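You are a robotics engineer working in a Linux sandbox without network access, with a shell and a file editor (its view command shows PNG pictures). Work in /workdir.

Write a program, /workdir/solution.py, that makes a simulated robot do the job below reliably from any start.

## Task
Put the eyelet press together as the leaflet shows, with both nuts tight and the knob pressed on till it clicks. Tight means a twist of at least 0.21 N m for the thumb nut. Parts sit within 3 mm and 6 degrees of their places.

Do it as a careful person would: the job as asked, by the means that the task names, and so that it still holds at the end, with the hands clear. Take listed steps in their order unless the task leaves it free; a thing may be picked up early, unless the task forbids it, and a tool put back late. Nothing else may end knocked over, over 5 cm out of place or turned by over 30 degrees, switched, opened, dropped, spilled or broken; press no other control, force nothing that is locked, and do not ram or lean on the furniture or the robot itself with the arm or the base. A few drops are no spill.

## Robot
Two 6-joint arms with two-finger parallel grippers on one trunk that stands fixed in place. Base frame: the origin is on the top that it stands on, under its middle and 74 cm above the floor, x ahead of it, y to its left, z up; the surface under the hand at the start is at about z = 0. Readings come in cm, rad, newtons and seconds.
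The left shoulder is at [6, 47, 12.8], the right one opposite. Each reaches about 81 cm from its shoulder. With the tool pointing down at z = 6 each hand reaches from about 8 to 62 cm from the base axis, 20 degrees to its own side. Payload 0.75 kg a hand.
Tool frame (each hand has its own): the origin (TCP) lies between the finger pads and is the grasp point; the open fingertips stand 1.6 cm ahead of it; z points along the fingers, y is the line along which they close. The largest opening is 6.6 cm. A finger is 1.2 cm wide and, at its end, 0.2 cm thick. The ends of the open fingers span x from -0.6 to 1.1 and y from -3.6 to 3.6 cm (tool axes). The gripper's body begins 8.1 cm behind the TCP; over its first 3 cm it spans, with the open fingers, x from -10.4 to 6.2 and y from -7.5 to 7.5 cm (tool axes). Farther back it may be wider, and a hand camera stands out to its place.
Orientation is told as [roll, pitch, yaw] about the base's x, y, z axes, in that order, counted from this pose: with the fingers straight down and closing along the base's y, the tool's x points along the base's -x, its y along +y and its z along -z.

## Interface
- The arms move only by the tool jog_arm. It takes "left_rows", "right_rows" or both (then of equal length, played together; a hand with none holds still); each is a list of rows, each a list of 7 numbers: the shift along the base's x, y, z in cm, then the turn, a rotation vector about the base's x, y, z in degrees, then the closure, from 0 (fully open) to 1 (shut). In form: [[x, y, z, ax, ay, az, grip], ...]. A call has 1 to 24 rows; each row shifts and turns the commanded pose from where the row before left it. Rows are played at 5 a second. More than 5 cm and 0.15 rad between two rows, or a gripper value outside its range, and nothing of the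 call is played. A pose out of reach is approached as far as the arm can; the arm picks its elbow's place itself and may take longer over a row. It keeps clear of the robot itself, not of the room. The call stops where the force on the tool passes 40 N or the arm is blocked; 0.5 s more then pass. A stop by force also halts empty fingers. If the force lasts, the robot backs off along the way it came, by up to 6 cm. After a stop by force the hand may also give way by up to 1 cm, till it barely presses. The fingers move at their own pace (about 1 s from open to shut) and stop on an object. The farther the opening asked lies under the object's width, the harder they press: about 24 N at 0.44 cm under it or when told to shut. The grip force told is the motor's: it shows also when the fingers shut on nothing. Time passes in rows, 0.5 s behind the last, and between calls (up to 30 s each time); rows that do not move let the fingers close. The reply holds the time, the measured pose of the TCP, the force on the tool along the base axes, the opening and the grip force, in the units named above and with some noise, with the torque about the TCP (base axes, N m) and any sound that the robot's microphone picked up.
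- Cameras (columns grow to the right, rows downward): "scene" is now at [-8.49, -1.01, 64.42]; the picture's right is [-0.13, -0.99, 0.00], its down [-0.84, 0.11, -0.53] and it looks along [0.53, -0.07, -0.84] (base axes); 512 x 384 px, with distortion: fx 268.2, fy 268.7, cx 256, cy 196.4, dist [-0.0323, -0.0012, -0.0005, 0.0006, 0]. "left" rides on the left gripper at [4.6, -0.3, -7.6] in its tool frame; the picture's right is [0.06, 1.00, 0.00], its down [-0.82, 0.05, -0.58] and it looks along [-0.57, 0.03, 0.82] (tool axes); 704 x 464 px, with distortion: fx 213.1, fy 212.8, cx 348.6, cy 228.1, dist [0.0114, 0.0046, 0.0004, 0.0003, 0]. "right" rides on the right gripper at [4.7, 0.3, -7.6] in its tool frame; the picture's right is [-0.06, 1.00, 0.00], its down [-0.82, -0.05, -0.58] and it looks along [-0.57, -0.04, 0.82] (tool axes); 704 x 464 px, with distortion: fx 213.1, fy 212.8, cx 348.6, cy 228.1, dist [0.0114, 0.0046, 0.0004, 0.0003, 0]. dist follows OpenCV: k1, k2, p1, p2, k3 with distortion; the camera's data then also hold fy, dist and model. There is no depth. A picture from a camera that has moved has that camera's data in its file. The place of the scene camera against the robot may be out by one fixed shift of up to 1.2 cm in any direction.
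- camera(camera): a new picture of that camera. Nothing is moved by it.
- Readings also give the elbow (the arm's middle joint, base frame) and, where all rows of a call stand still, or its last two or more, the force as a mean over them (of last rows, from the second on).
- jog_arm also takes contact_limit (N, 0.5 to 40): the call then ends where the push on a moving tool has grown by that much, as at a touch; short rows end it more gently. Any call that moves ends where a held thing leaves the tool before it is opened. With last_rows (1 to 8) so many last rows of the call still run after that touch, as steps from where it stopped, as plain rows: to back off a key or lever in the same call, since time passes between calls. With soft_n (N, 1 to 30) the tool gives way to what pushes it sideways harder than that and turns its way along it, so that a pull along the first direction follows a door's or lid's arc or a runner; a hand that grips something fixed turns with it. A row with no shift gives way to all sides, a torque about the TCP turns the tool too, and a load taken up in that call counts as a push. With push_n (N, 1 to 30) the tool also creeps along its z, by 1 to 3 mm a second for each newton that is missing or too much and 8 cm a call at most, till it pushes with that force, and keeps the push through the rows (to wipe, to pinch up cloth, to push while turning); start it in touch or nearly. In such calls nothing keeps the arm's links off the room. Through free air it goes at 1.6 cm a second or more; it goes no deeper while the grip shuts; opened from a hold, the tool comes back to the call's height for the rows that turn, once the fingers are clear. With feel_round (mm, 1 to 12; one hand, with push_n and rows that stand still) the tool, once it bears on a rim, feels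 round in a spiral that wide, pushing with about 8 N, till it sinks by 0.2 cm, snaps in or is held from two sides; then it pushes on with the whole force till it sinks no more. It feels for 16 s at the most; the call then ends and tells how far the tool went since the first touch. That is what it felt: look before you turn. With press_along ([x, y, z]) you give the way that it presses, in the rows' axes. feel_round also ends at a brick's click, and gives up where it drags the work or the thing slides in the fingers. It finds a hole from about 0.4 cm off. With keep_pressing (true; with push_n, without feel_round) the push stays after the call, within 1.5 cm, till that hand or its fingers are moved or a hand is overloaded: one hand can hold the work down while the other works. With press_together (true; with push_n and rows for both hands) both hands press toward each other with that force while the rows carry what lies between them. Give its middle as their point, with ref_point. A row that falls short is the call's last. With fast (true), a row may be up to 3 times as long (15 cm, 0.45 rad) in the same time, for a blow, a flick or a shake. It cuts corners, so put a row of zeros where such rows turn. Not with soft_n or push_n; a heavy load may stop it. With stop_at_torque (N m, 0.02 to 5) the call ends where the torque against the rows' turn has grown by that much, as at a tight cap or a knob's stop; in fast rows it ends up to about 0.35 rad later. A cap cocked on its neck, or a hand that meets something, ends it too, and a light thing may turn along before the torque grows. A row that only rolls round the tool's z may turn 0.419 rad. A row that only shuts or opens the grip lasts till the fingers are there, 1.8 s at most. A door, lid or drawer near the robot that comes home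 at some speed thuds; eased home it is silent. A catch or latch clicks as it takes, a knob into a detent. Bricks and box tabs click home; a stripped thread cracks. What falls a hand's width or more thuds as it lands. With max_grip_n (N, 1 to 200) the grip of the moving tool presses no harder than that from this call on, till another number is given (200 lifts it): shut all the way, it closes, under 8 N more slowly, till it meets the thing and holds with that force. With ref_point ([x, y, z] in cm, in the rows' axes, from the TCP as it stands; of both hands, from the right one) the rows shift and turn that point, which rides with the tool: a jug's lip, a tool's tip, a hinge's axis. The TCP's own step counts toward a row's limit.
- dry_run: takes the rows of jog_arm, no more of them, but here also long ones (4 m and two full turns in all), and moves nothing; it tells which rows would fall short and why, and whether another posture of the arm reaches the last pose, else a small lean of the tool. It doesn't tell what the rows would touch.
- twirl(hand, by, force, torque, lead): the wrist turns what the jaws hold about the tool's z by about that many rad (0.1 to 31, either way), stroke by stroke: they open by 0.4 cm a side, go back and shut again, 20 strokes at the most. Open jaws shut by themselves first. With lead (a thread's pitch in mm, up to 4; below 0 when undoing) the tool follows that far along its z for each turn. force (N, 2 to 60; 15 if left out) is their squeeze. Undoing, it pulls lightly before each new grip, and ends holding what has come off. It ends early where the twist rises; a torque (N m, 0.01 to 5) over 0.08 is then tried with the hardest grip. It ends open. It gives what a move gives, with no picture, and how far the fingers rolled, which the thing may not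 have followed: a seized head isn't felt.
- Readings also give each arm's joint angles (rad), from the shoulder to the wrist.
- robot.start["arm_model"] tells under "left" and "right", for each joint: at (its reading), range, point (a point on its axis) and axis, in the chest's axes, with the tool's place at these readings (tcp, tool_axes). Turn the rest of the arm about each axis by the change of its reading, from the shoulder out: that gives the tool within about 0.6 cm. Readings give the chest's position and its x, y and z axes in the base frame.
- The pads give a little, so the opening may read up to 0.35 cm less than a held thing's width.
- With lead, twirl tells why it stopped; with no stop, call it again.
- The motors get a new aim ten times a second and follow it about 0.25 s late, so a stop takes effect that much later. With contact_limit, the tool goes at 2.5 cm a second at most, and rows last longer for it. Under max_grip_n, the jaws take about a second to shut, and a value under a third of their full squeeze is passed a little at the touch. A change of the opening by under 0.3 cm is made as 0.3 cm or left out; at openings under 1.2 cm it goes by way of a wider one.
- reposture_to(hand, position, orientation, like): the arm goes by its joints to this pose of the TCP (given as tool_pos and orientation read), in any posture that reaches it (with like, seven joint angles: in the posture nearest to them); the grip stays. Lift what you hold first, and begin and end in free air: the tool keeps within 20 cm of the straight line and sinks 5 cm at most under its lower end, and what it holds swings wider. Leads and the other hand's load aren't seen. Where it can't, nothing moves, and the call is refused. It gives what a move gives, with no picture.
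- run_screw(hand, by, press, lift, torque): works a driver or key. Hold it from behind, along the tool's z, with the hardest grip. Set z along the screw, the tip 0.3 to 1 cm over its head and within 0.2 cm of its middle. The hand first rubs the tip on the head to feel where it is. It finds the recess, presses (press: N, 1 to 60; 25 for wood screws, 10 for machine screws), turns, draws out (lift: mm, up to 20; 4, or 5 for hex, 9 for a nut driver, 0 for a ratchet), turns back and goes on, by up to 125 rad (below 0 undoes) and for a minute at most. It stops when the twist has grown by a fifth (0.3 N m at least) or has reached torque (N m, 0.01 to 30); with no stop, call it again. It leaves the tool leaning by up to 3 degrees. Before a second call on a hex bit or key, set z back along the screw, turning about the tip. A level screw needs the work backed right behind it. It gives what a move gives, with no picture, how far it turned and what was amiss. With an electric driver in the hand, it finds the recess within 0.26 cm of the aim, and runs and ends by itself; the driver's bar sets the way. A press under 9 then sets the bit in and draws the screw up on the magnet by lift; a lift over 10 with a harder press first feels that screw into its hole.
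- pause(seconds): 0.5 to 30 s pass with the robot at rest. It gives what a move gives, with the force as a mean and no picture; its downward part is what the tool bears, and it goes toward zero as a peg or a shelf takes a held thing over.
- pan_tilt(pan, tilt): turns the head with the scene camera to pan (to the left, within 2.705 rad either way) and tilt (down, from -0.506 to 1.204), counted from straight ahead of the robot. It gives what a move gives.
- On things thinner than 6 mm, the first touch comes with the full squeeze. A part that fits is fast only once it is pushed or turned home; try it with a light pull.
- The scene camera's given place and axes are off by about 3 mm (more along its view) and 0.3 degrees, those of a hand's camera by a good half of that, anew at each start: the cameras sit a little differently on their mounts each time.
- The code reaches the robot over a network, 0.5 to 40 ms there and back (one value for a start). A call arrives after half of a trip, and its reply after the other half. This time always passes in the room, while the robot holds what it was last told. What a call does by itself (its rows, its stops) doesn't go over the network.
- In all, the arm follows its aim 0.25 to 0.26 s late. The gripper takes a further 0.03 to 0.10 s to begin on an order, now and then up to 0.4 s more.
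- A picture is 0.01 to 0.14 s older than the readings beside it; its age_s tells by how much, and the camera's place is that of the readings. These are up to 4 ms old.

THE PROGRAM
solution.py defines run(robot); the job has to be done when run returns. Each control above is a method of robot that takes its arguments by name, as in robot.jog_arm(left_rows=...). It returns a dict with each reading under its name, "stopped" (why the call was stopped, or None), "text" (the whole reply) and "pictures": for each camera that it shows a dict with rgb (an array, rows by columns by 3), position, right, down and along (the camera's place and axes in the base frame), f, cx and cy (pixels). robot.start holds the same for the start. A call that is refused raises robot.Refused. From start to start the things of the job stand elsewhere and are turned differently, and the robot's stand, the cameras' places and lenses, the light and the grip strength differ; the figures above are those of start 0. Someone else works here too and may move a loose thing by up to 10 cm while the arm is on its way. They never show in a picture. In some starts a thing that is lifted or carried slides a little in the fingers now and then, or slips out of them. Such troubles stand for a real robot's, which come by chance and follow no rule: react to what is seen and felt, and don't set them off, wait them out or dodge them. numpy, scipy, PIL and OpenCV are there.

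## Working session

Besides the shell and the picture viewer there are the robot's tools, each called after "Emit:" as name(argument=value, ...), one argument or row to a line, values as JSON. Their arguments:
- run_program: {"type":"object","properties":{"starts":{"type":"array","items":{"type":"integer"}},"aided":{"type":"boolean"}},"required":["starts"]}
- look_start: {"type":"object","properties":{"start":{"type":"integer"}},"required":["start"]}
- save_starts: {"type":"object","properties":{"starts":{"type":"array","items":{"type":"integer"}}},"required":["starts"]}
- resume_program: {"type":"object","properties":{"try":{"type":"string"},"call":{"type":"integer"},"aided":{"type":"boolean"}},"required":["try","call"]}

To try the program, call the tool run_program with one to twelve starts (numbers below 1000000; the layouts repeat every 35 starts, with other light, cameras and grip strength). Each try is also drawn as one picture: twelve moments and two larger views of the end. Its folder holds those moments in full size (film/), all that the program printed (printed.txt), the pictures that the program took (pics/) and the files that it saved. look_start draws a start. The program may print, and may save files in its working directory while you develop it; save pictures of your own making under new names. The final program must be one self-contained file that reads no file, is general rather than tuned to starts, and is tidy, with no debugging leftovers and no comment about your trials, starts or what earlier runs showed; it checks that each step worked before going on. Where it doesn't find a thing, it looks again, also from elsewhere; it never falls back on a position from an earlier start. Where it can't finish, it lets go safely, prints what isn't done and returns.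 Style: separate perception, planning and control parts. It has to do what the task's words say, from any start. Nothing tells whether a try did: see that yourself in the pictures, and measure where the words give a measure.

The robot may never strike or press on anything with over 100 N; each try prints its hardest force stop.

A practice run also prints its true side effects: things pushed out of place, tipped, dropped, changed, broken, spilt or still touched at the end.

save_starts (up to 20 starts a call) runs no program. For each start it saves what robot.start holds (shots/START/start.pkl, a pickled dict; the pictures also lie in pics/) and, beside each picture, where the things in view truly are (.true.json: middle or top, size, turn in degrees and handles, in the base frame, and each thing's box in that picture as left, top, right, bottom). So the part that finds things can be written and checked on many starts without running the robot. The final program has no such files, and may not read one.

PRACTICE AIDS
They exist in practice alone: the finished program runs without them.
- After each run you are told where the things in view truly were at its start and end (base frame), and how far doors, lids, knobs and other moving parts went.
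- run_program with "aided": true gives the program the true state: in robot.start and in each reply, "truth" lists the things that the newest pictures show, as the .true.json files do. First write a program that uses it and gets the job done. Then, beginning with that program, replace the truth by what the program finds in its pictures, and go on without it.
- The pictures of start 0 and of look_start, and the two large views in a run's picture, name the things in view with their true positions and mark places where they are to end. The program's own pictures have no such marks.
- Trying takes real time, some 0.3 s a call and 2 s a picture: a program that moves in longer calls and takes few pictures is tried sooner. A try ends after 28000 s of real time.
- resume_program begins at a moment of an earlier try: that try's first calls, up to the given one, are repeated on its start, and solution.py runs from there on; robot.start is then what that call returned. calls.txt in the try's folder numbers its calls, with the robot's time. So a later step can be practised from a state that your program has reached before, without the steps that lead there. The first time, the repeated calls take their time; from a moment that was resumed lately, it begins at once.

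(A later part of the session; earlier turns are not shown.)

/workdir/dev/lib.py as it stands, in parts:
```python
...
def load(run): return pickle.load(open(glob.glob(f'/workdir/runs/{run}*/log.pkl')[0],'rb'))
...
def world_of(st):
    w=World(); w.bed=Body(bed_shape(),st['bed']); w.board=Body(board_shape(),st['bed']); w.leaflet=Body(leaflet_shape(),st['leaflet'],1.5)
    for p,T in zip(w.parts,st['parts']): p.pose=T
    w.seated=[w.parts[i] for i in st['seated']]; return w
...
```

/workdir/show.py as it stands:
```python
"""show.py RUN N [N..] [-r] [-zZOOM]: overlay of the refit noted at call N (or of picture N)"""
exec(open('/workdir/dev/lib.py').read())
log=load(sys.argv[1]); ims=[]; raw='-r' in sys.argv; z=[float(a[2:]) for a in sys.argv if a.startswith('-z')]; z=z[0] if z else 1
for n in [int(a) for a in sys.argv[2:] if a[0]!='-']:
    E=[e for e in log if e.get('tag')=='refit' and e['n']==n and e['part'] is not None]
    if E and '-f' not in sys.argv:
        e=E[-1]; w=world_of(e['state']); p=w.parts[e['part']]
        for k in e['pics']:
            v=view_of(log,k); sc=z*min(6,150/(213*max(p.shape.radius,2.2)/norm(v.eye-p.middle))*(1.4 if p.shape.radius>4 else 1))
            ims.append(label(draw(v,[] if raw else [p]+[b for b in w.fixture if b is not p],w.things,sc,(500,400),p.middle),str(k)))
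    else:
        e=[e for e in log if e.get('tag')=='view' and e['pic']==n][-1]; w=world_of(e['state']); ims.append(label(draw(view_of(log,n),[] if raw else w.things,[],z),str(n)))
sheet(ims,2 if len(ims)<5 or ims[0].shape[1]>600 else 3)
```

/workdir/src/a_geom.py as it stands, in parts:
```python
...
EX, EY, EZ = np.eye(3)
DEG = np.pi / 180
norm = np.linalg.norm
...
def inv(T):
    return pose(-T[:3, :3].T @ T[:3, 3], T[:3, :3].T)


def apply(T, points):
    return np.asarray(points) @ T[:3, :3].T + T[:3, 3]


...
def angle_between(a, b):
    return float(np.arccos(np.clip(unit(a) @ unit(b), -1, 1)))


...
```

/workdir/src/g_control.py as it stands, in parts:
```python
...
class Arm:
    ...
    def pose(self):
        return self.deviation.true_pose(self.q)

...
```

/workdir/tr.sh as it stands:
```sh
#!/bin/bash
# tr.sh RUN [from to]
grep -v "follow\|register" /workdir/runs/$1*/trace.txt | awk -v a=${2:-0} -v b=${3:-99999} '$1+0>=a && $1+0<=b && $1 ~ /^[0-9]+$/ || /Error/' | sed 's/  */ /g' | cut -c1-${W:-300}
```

Emit:
run_program(
  starts=[0],
  aided=true,
)

```text
start 0: the program ran to its end; ended at 154 s after 176 calls; force stops 0; side effects: press spring0 is still touched; press bed is still touched; picture: runs/022_start0/film.png
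truly, at the start (base frame, cm): bottom die middle [27.0, 13.0, 5.2], turned -90.0 degrees; edge guide middle [15.3, 32.3, 1.8], turned -54.0 degrees; return spring middle [21.7, 14.9, 3.2], turned 108.0 degrees; return spring middle [8.5, 18.6, 2.3], turned 45.0 degrees; ram bar middle [41.3, 28.5, 1.7], turned -64.0 degrees; top die middle [30.9, 33.9, 3.2], turned 144.0 degrees; press head middle [27.9, -40.6, 4.0], turned 79.0 degrees; plunger middle [29.8, 28.9, 3.4], turned 144.0 degrees; cam lever middle [36.1, -3.3, 5.5], turned 162.0 degrees; pivot pin middle [28.6, -29.0, 3.1], turned -92.0 degrees; thumb nut middle [15.4, -26.5, 1.7], turned 1.0 degrees; thumb nut middle [7.7, -24.0, 0.8], turned -30.0 degrees; lever knob middle [7.1, -31.8, 1.8], turned 28.0 degrees; packing card middle [52.5, 74.8, 6.4], turned 0.0 degrees; roll of pouch cloth middle [50.4, -75.0, 4.2], turned -180.0 degrees; packing card middle [52.5, 78.4, 6.4], turned 0.0 degrees
truly, at the end (base frame, cm): bottom die middle [24.1, -3.0, 3.4], turned -91.0 degrees; edge guide middle [27.8, -3.1, 4.0], turned -90.0 degrees; return spring middle [24.1, 3.0, 6.5], turned 61.0 degrees; return spring middle [8.5, 18.6, 2.3], turned 45.0 degrees; ram bar middle [41.3, 28.5, 1.7], turned -64.0 degrees; top die middle [30.9, 33.9, 3.2], turned 144.0 degrees; press head middle [27.9, -40.6, 4.0], turned 79.0 degrees; plunger middle [29.8, 28.9, 3.4], turned 144.0 degrees; cam lever middle [36.1, -3.3, 5.5], turned 163.0 degrees; pivot pin middle [28.5, -29.0, 3.0], turned -95.0 degrees; thumb nut middle [7.7, -24.0, 0.8], turned -30.0 degrees; lever knob middle [7.1, -31.8, 1.8], turned 28.0 degrees; press bed middle [24.0, -3.1, 8.3], turned -90.0 degrees; press kit board middle [29.0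, -3.0, 2.5], turned -90.0 degrees; press leaflet middle [57.7, -7.1, 13.3], turned -92.0 degrees
               ~^^^^^^^^^^^^^^^^^
  File "solution.py", line 1621, in _
    say('STEP', LEAFLET.index(step), step.kind.name, 'real %.0f' % (_time.time() - _P.log[0]['t'])); note('step', i=LEAFLET.index(step), state=_state()); return old(s, step, *a)
                                                                                                                                                                 ~~~^^^^^^^^^^^^^
  File "solution.py", line 1516, in do
    self.insert(arm, step, move)
    ~~~~~~~~~~~^^^^^^^^^^^^^^^^^
  File "solution.py", line 1495, in insert
    raise Mishap(f"the {part.kind.name} stuck {left:.1f} cm short")
<run_path>.Mishap: the return spring stuck 1.2 cm short
```

```bash
cd /workdir && ./tr.sh 022
```

```text
14 STEP 0 edge guide real 17
14 plan L 0.5 | [15.4 32.1 3.1] lean 0 az 0 q5 -4 | [27.8 -3.2 5.3] lean 0 az 0 q5 23 Seat 0.3s
15 opening left 3.00 -> 3.01
17 refit edge guide [ 0.1 0.5 0.0 mm 0.4 -0.1 -0.4] 0.97 at [-86.9 353.5 0.0 mm 0.3 -0.2 35.6] [17]
22 feed -3,9,72 0,-3,50 -0,-2,20 12,-21,-1 | turned [-0.1 -0.1 -0.1]
23 opening left 0.00 -> 1.30
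25 feed 0,0,-45 -2,5,-25 5,-5,8 | turned [1.1 0.6 0. ]
30 refit edge guide [ 0.5 0.0 0.1 mm -0.2 -1.5 0.1] 0.88 at [ 37.8 3.1 55.2 mm -0.0 -1.5 -0.3] [29, 30]
33 refit edge guide [ -0.3 -0.0 0.1 mm -0.0 1.1 0.0] 0.88 at [ 37.7 0.5 42.5 mm 0.1 0.7 -0.2] [32, 33]
39 feed -3,5,115 7,-5,103 3,7,60 -3,-8,48 -2,-7,47 7,1,10 4,-1,1 | turned [-0.4 0.1 0.5]
42 feed 4,-1,91 5,-4,79 7,-4,10 6,-4,8 | turned [-0. -0.1 0. ]
43 opening left 2.10 -> 2.11
46 feed -1,-0,-45 -2,-3,-24 -2,-3,-8 -2,-2,-7 | turned [ 0.2 0.1 -0.2]
49 refit edge guide [ 0.3 -0.6 0.3 mm 0.0 -0.0 0.4] 0.90 at [ 38.3 -0.6 22.3 mm 0.0 -0.0 0.4] [48, 49]
49 STEP 1 bottom die real 58
49 plan L 0.5 | [27.1 12.8 7. ] lean 0 az 0 q5 2 | [24.1 -3.2 5.2] lean 0 az 0 q5 -10 Seat 0.6s
50 opening left 4.40 -> 4.39
52 refit bottom die [ 0.5 -0.7 -2.0 mm -1.0 0.5 -0.0] 0.85 at [ 30.5 159.3 24.0 mm -1.0 0.5 -0.0] [52]
57 feed 7,0,87 1,10,47 -16,-8,12 -19,-8,-5 | turned [0.5 0.6 0.2]
58 opening left 0.00 -> 2.68
60 feed 0,0,-45 -6,12,-37 -3,-2,-2 | turned [ 0.5 0.4 -0. ]
64 refit bottom die [ 1.0 0.5 0.7 mm 2.9 -2.4 0.0] 0.70 at [ 0.4 0.5 38.9 mm 2.6 -2.8 0.0] [63, 64]
67 refit bottom die [ -0.0 0.9 0.5 mm 2.0 0.5 0.0] 0.67 at [ 0.2 1.7 27.9 mm 2.3 0.3 0.0] [66, 67]
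70 refit bottom die [ -0.0 0.4 0.2 mm 0.9 -0.1 -0.0] 0.70 at [ -0.6 0.2 26.5 mm 1.1 0.0 0.0] [69, 70]
73 refit bottom die [ -0.2 0.1 0.3 mm -0.3 0.7 0.0] 0.69 at [ -0.0 -0.3 26.8 mm 0.1 0.9 0.0] [72, 73]
81 feed -0,-3,88 2,5,55 1,4,27 2,2,26 3,2,25 4,3,24 5,3,23 4,4,23 7,3,-16 | turned [-1.2 -0.6 0.8]
84 feed 7,3,84 9,7,54 6,4,7 7,3,8 | turned [ 0.1 0.1 -0.4]
85 opening left 3.50 -> 3.47
87 feed -2,-4,-45 -5,7,-23 -1,-8,13 | turned [ 0.3 0.2 -0. ]
90 refit bottom die [ 0.5 0.3 -0.1 mm -0.0 0.3 0.0] 0.85 at [ 0.5 0.3 7.9 mm -0.0 0.3 0.0] [89, 90]
90 STEP 2 return spring real 104
90 plan L 0.0 | [21.6 14.9 5.1] lean 20 az -27 q5 -61 | [24. 3.3 7.3] lean 20 az -75 q5 11 Seat 2.4s
91 opening left 3.90 -> 3.89
93 refit return spring [ 2.3 -1.3 -1.3 mm -2.3 -3.5 0.0] 0.77 at [-20.7 177.6 -1.3 mm -2.3 -3.5 0.0] [93]
99 feed -15,6,87 3,-4,62 6,-18,51 9,-3,28 0,2,3 | turned [ 0.8 -0.2 0.6]
100 opening left 0.00 -> 2.11
102 feed 0,0,-45 7,-0,-26 13,-6,-5 | turned [ 0. 0. -0.3]
108 refit return spring [ 0.2 -0.1 -1.2 mm 0.6 -0.8 0.0] 0.60 at [ -1.1 61.5 167.6 mm -0.2 -0.4 0.0] [107, 108]
111 refit return spring [ 0.5 -2.5 -0.6 mm -4.1 0.2 -0.0] 0.59 at [ 0.0 59.8 155.7 mm -4.0 0.2 0.0] [110, 111]
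114 refit return spring [ 0.1 -0.3 -0.7 mm 0.1 0.5 -0.0] 0.59 at [ 0.1 61.8 154.9 mm 0.1 0.5 -0.0] [113, 114]
118 feed 1,-2,109 0,1,88 1,2,53 1,-2,35 4,-4,7 | turned [-0.2 -0. 0.1]
125 feed 4,-4,247 6,-9,196 4,-10,141 4,-11,95 4,-12,63 5,-11,30 4,-10,13 5,-10,1 | turned [0.1 0. 0.1]
127 refit return spring [ -1.0 3.8 4.7 mm -1.4 0.4 0.0] 0.67 at [ -0.5 64.6 124.8 mm -1.5 0.8 0.0] [126, 127]
130 refit return spring [ 0.1 0.2 0.5 mm 1.8 0.2 -0.0] 0.70 at [ -0.3 63.6 120.5 mm 1.7 0.3 0.0] [129, 130]
133 refit return spring [ 0.2 -1.7 -0.6 mm -2.5 -1.6 -0.0] 0.65 at [ -0.1 61.0 118.6 mm -2.2 -1.7 -0.0] [132, 133]
136 refit return spring [ -0.1 0.3 0.8 mm -0.5 1.3 -0.0] 0.70 at [ -0.8 63.4 120.4 mm -0.6 1.0 -0.0] [135, 136]
147 feed -8,14,124 -1,7,94 7,-7,71 4,-7,61 4,-7,59 5,-9,58 5,-12,56 3,-12,42 1,-6,40 2,-3,29 2,-3,26 3,-6,15 | turned [-0.1 0.1 0.4]
176 feed 3,-6,875 1,-3,852 0,-2,819 2,-3,804 3,0,760 2,3,746 2,3,699 2,5,696 -0,8,625 2,12,618 2,10,584 -0,14,581 2,16,520 2,13,495 1,18,479 4,14,409 1,18,379 1,17,334 1,18,311 -0,17,266 -1,19,248 4,13,205 2,19,175 0,15,129 1,16,123 1,6,121 3,6,122 4,1,120 3,7,122 4,1,120 | turned [-0.4 -0.3 1. ]
176 !! MISHAP the return spring stuck 1.2 cm short
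176 Traceback (most recent call last):
176 END real 225 s, in calls 215 s
```

```bash
cd /workdir && python3 show.py 022 64 111 127 -z0.8; ls runs/022_start0/film
```

```text
00_0s.png
01_12s.png
02_30s.png
03_41s.png
04_53s.png
05_64s.png
06_81s.png
07_94s.png
08_107s.png
09_119s.png
10_141s.png
11_154s.png
```

View /workdir/view/a.png

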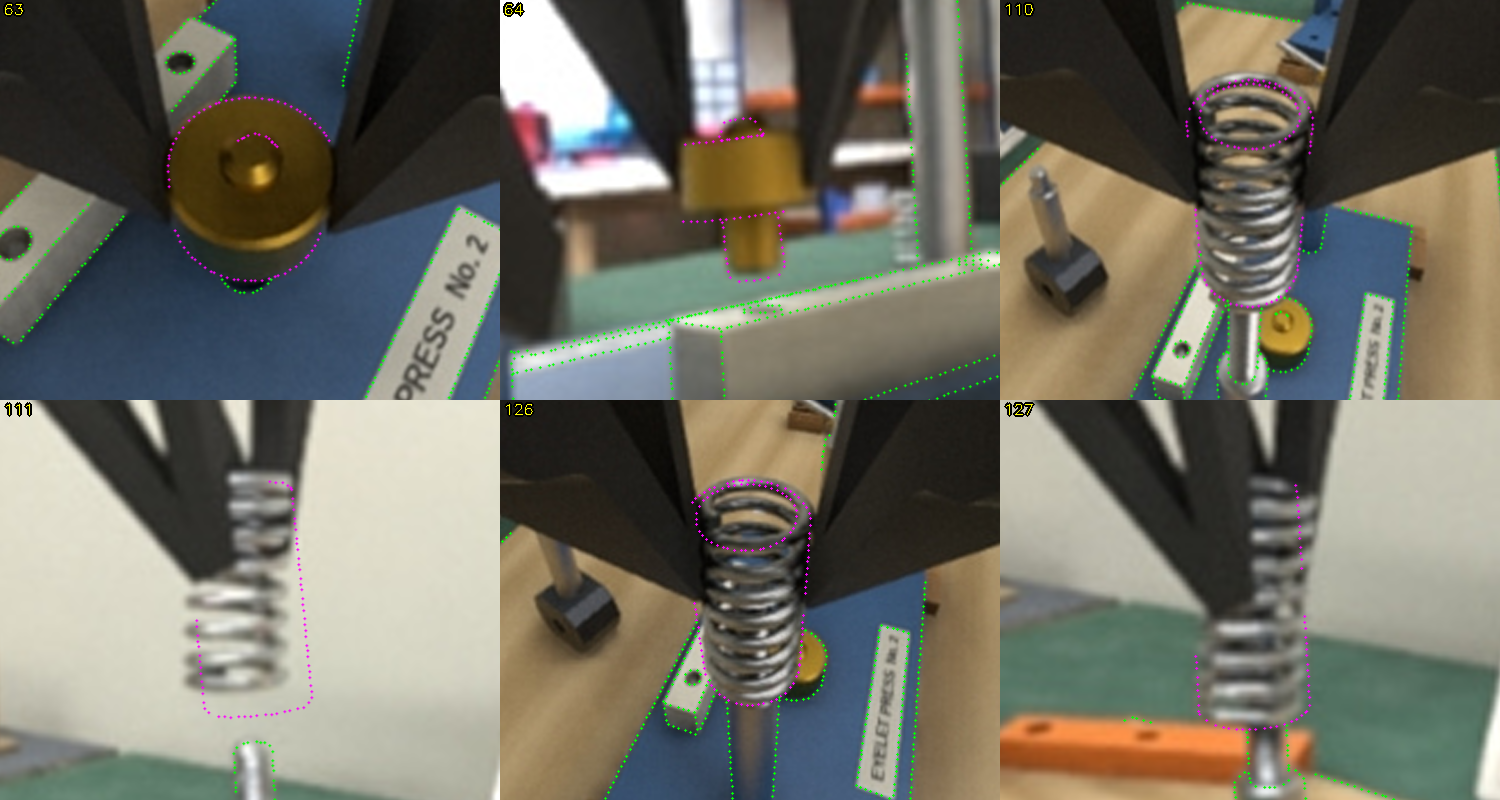

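View /workdir/runs/022_start0/film.png

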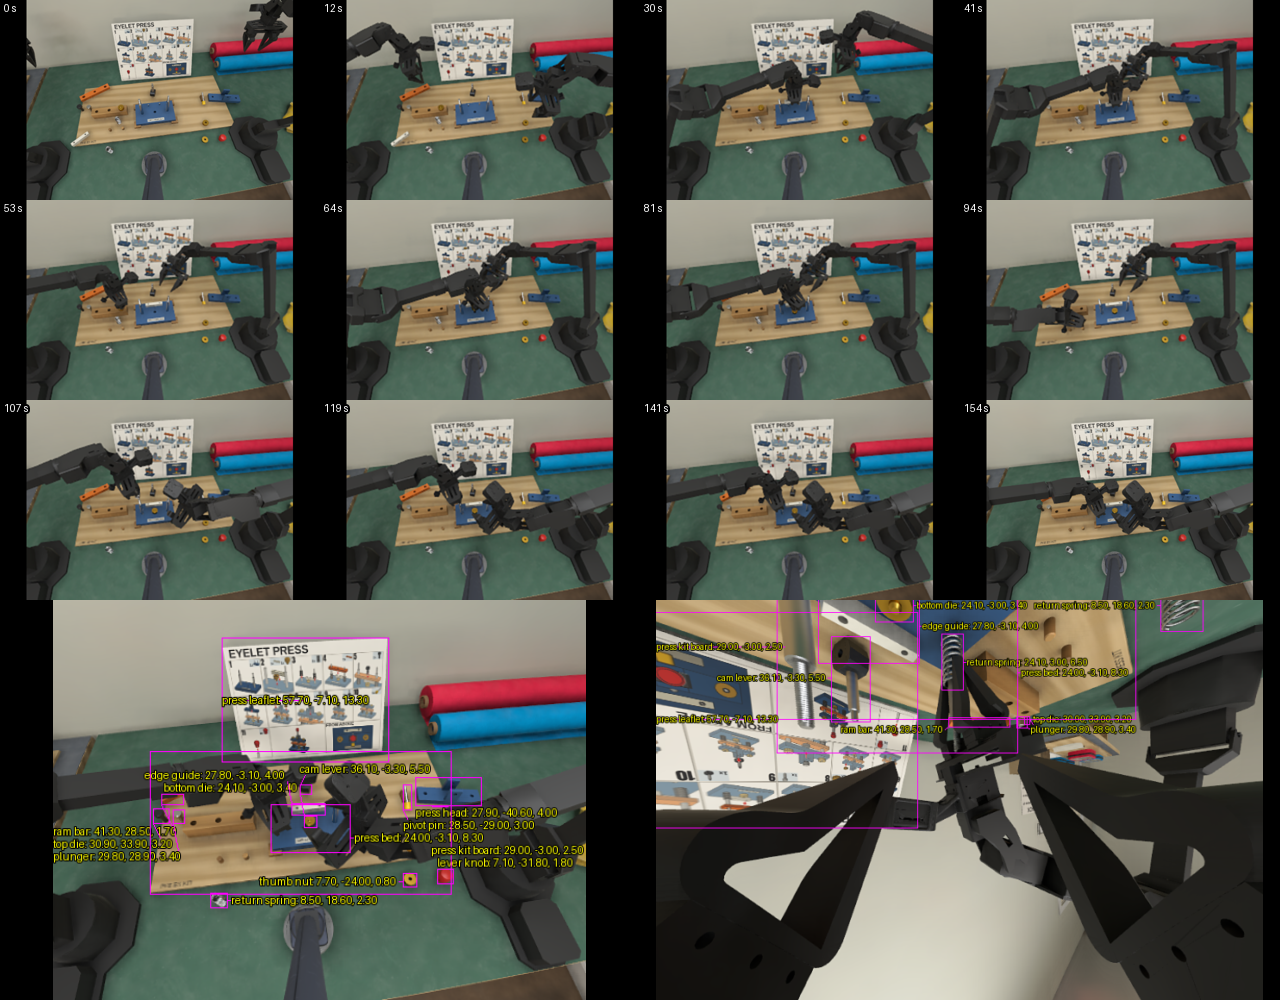

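```bash
cd /workdir && cat > dev/t23.py <<'EOF'
exec(open('/workdir/dev/lib.py').read())
log=load(sys.argv[1])
for e in log:
    if e['call']=='camera': th=e['r'].get('truth',[])
    if e.get('tag')=='refit':
        w=world_of(e['state']); p=w.parts[e['part']]; T=[t for t in th if t['name']==p.kind.name]
        if T:
            t=min(T,key=lambda t:norm(t['centre']-p.middle)); print(e['n'],p.kind.name,((p.middle-t['centre'])*10).round(1),'tilt %.1f true %d'%(angle_between(p.pose[:3,2],EZ)/DEG,t['tilt']))
st=log[-1]['state']; w=world_of(st); T=st['arms'][0]['pose']; print(apply(inv(T)@w.bed.pose,[[0,6.2,14.8],[0,-6.2,14.8]]))
r=log[-2]['r']; print(r['left_ft_force'])
EOF
python3 dev/t23.py 022; python3 show.py 022 127 108 -f -z1.3
```

```text
17 edge guide [0.  0.4 0. ] tilt 0.4 true 0
30 edge guide [0.6 0.1 0.2] tilt 1.5 true 0
33 edge guide [-0.1 -0.5  0.5] tilt 0.7 true 1
49 edge guide [0.3 0.4 0.3] tilt 0.1 true 0
52 bottom die [ 0.6 -0.4 -2. ] tilt 1.1 true 0
64 bottom die [ 0.5 -0.3 -1.1] tilt 3.8 true 1
67 bottom die [ 0.3 -1.  -1.1] tilt 2.3 true 2
70 bottom die [ 0.4 -0.2 -0.5] tilt 1.1 true 4
73 bottom die [ 0.3 -0.3 -0.2] tilt 0.9 true 5
90 bottom die [ 0.6  0.3 -0.1] tilt 0.3 true 0
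93 return spring [ 0.9 -0.4 -1.4] tilt 4.2 true 0
108 return spring [-0.2 -1.4 -2.4] tilt 0.5 true 4
111 return spring [ 0.1 -2.5 -3.3] tilt 4.0 true 4
114 return spring [ 1.3 -2.1 -4.1] tilt 0.5 true 8
127 return spring [-0.2  2.3  0.8] tilt 1.7 true 8
130 return spring [-0.1  2.   1.5] tilt 1.7 true 9
133 return spring [0.3 1.  0.5] tilt 2.8 true 7
136 return spring [0.6 1.7 1.4] tilt 1.1 true 10
[[ -1.67   0.19  -7.28]
 [-13.2   -3.33  -4.4 ]]
[-0.4, 5.9, 15.8]
```

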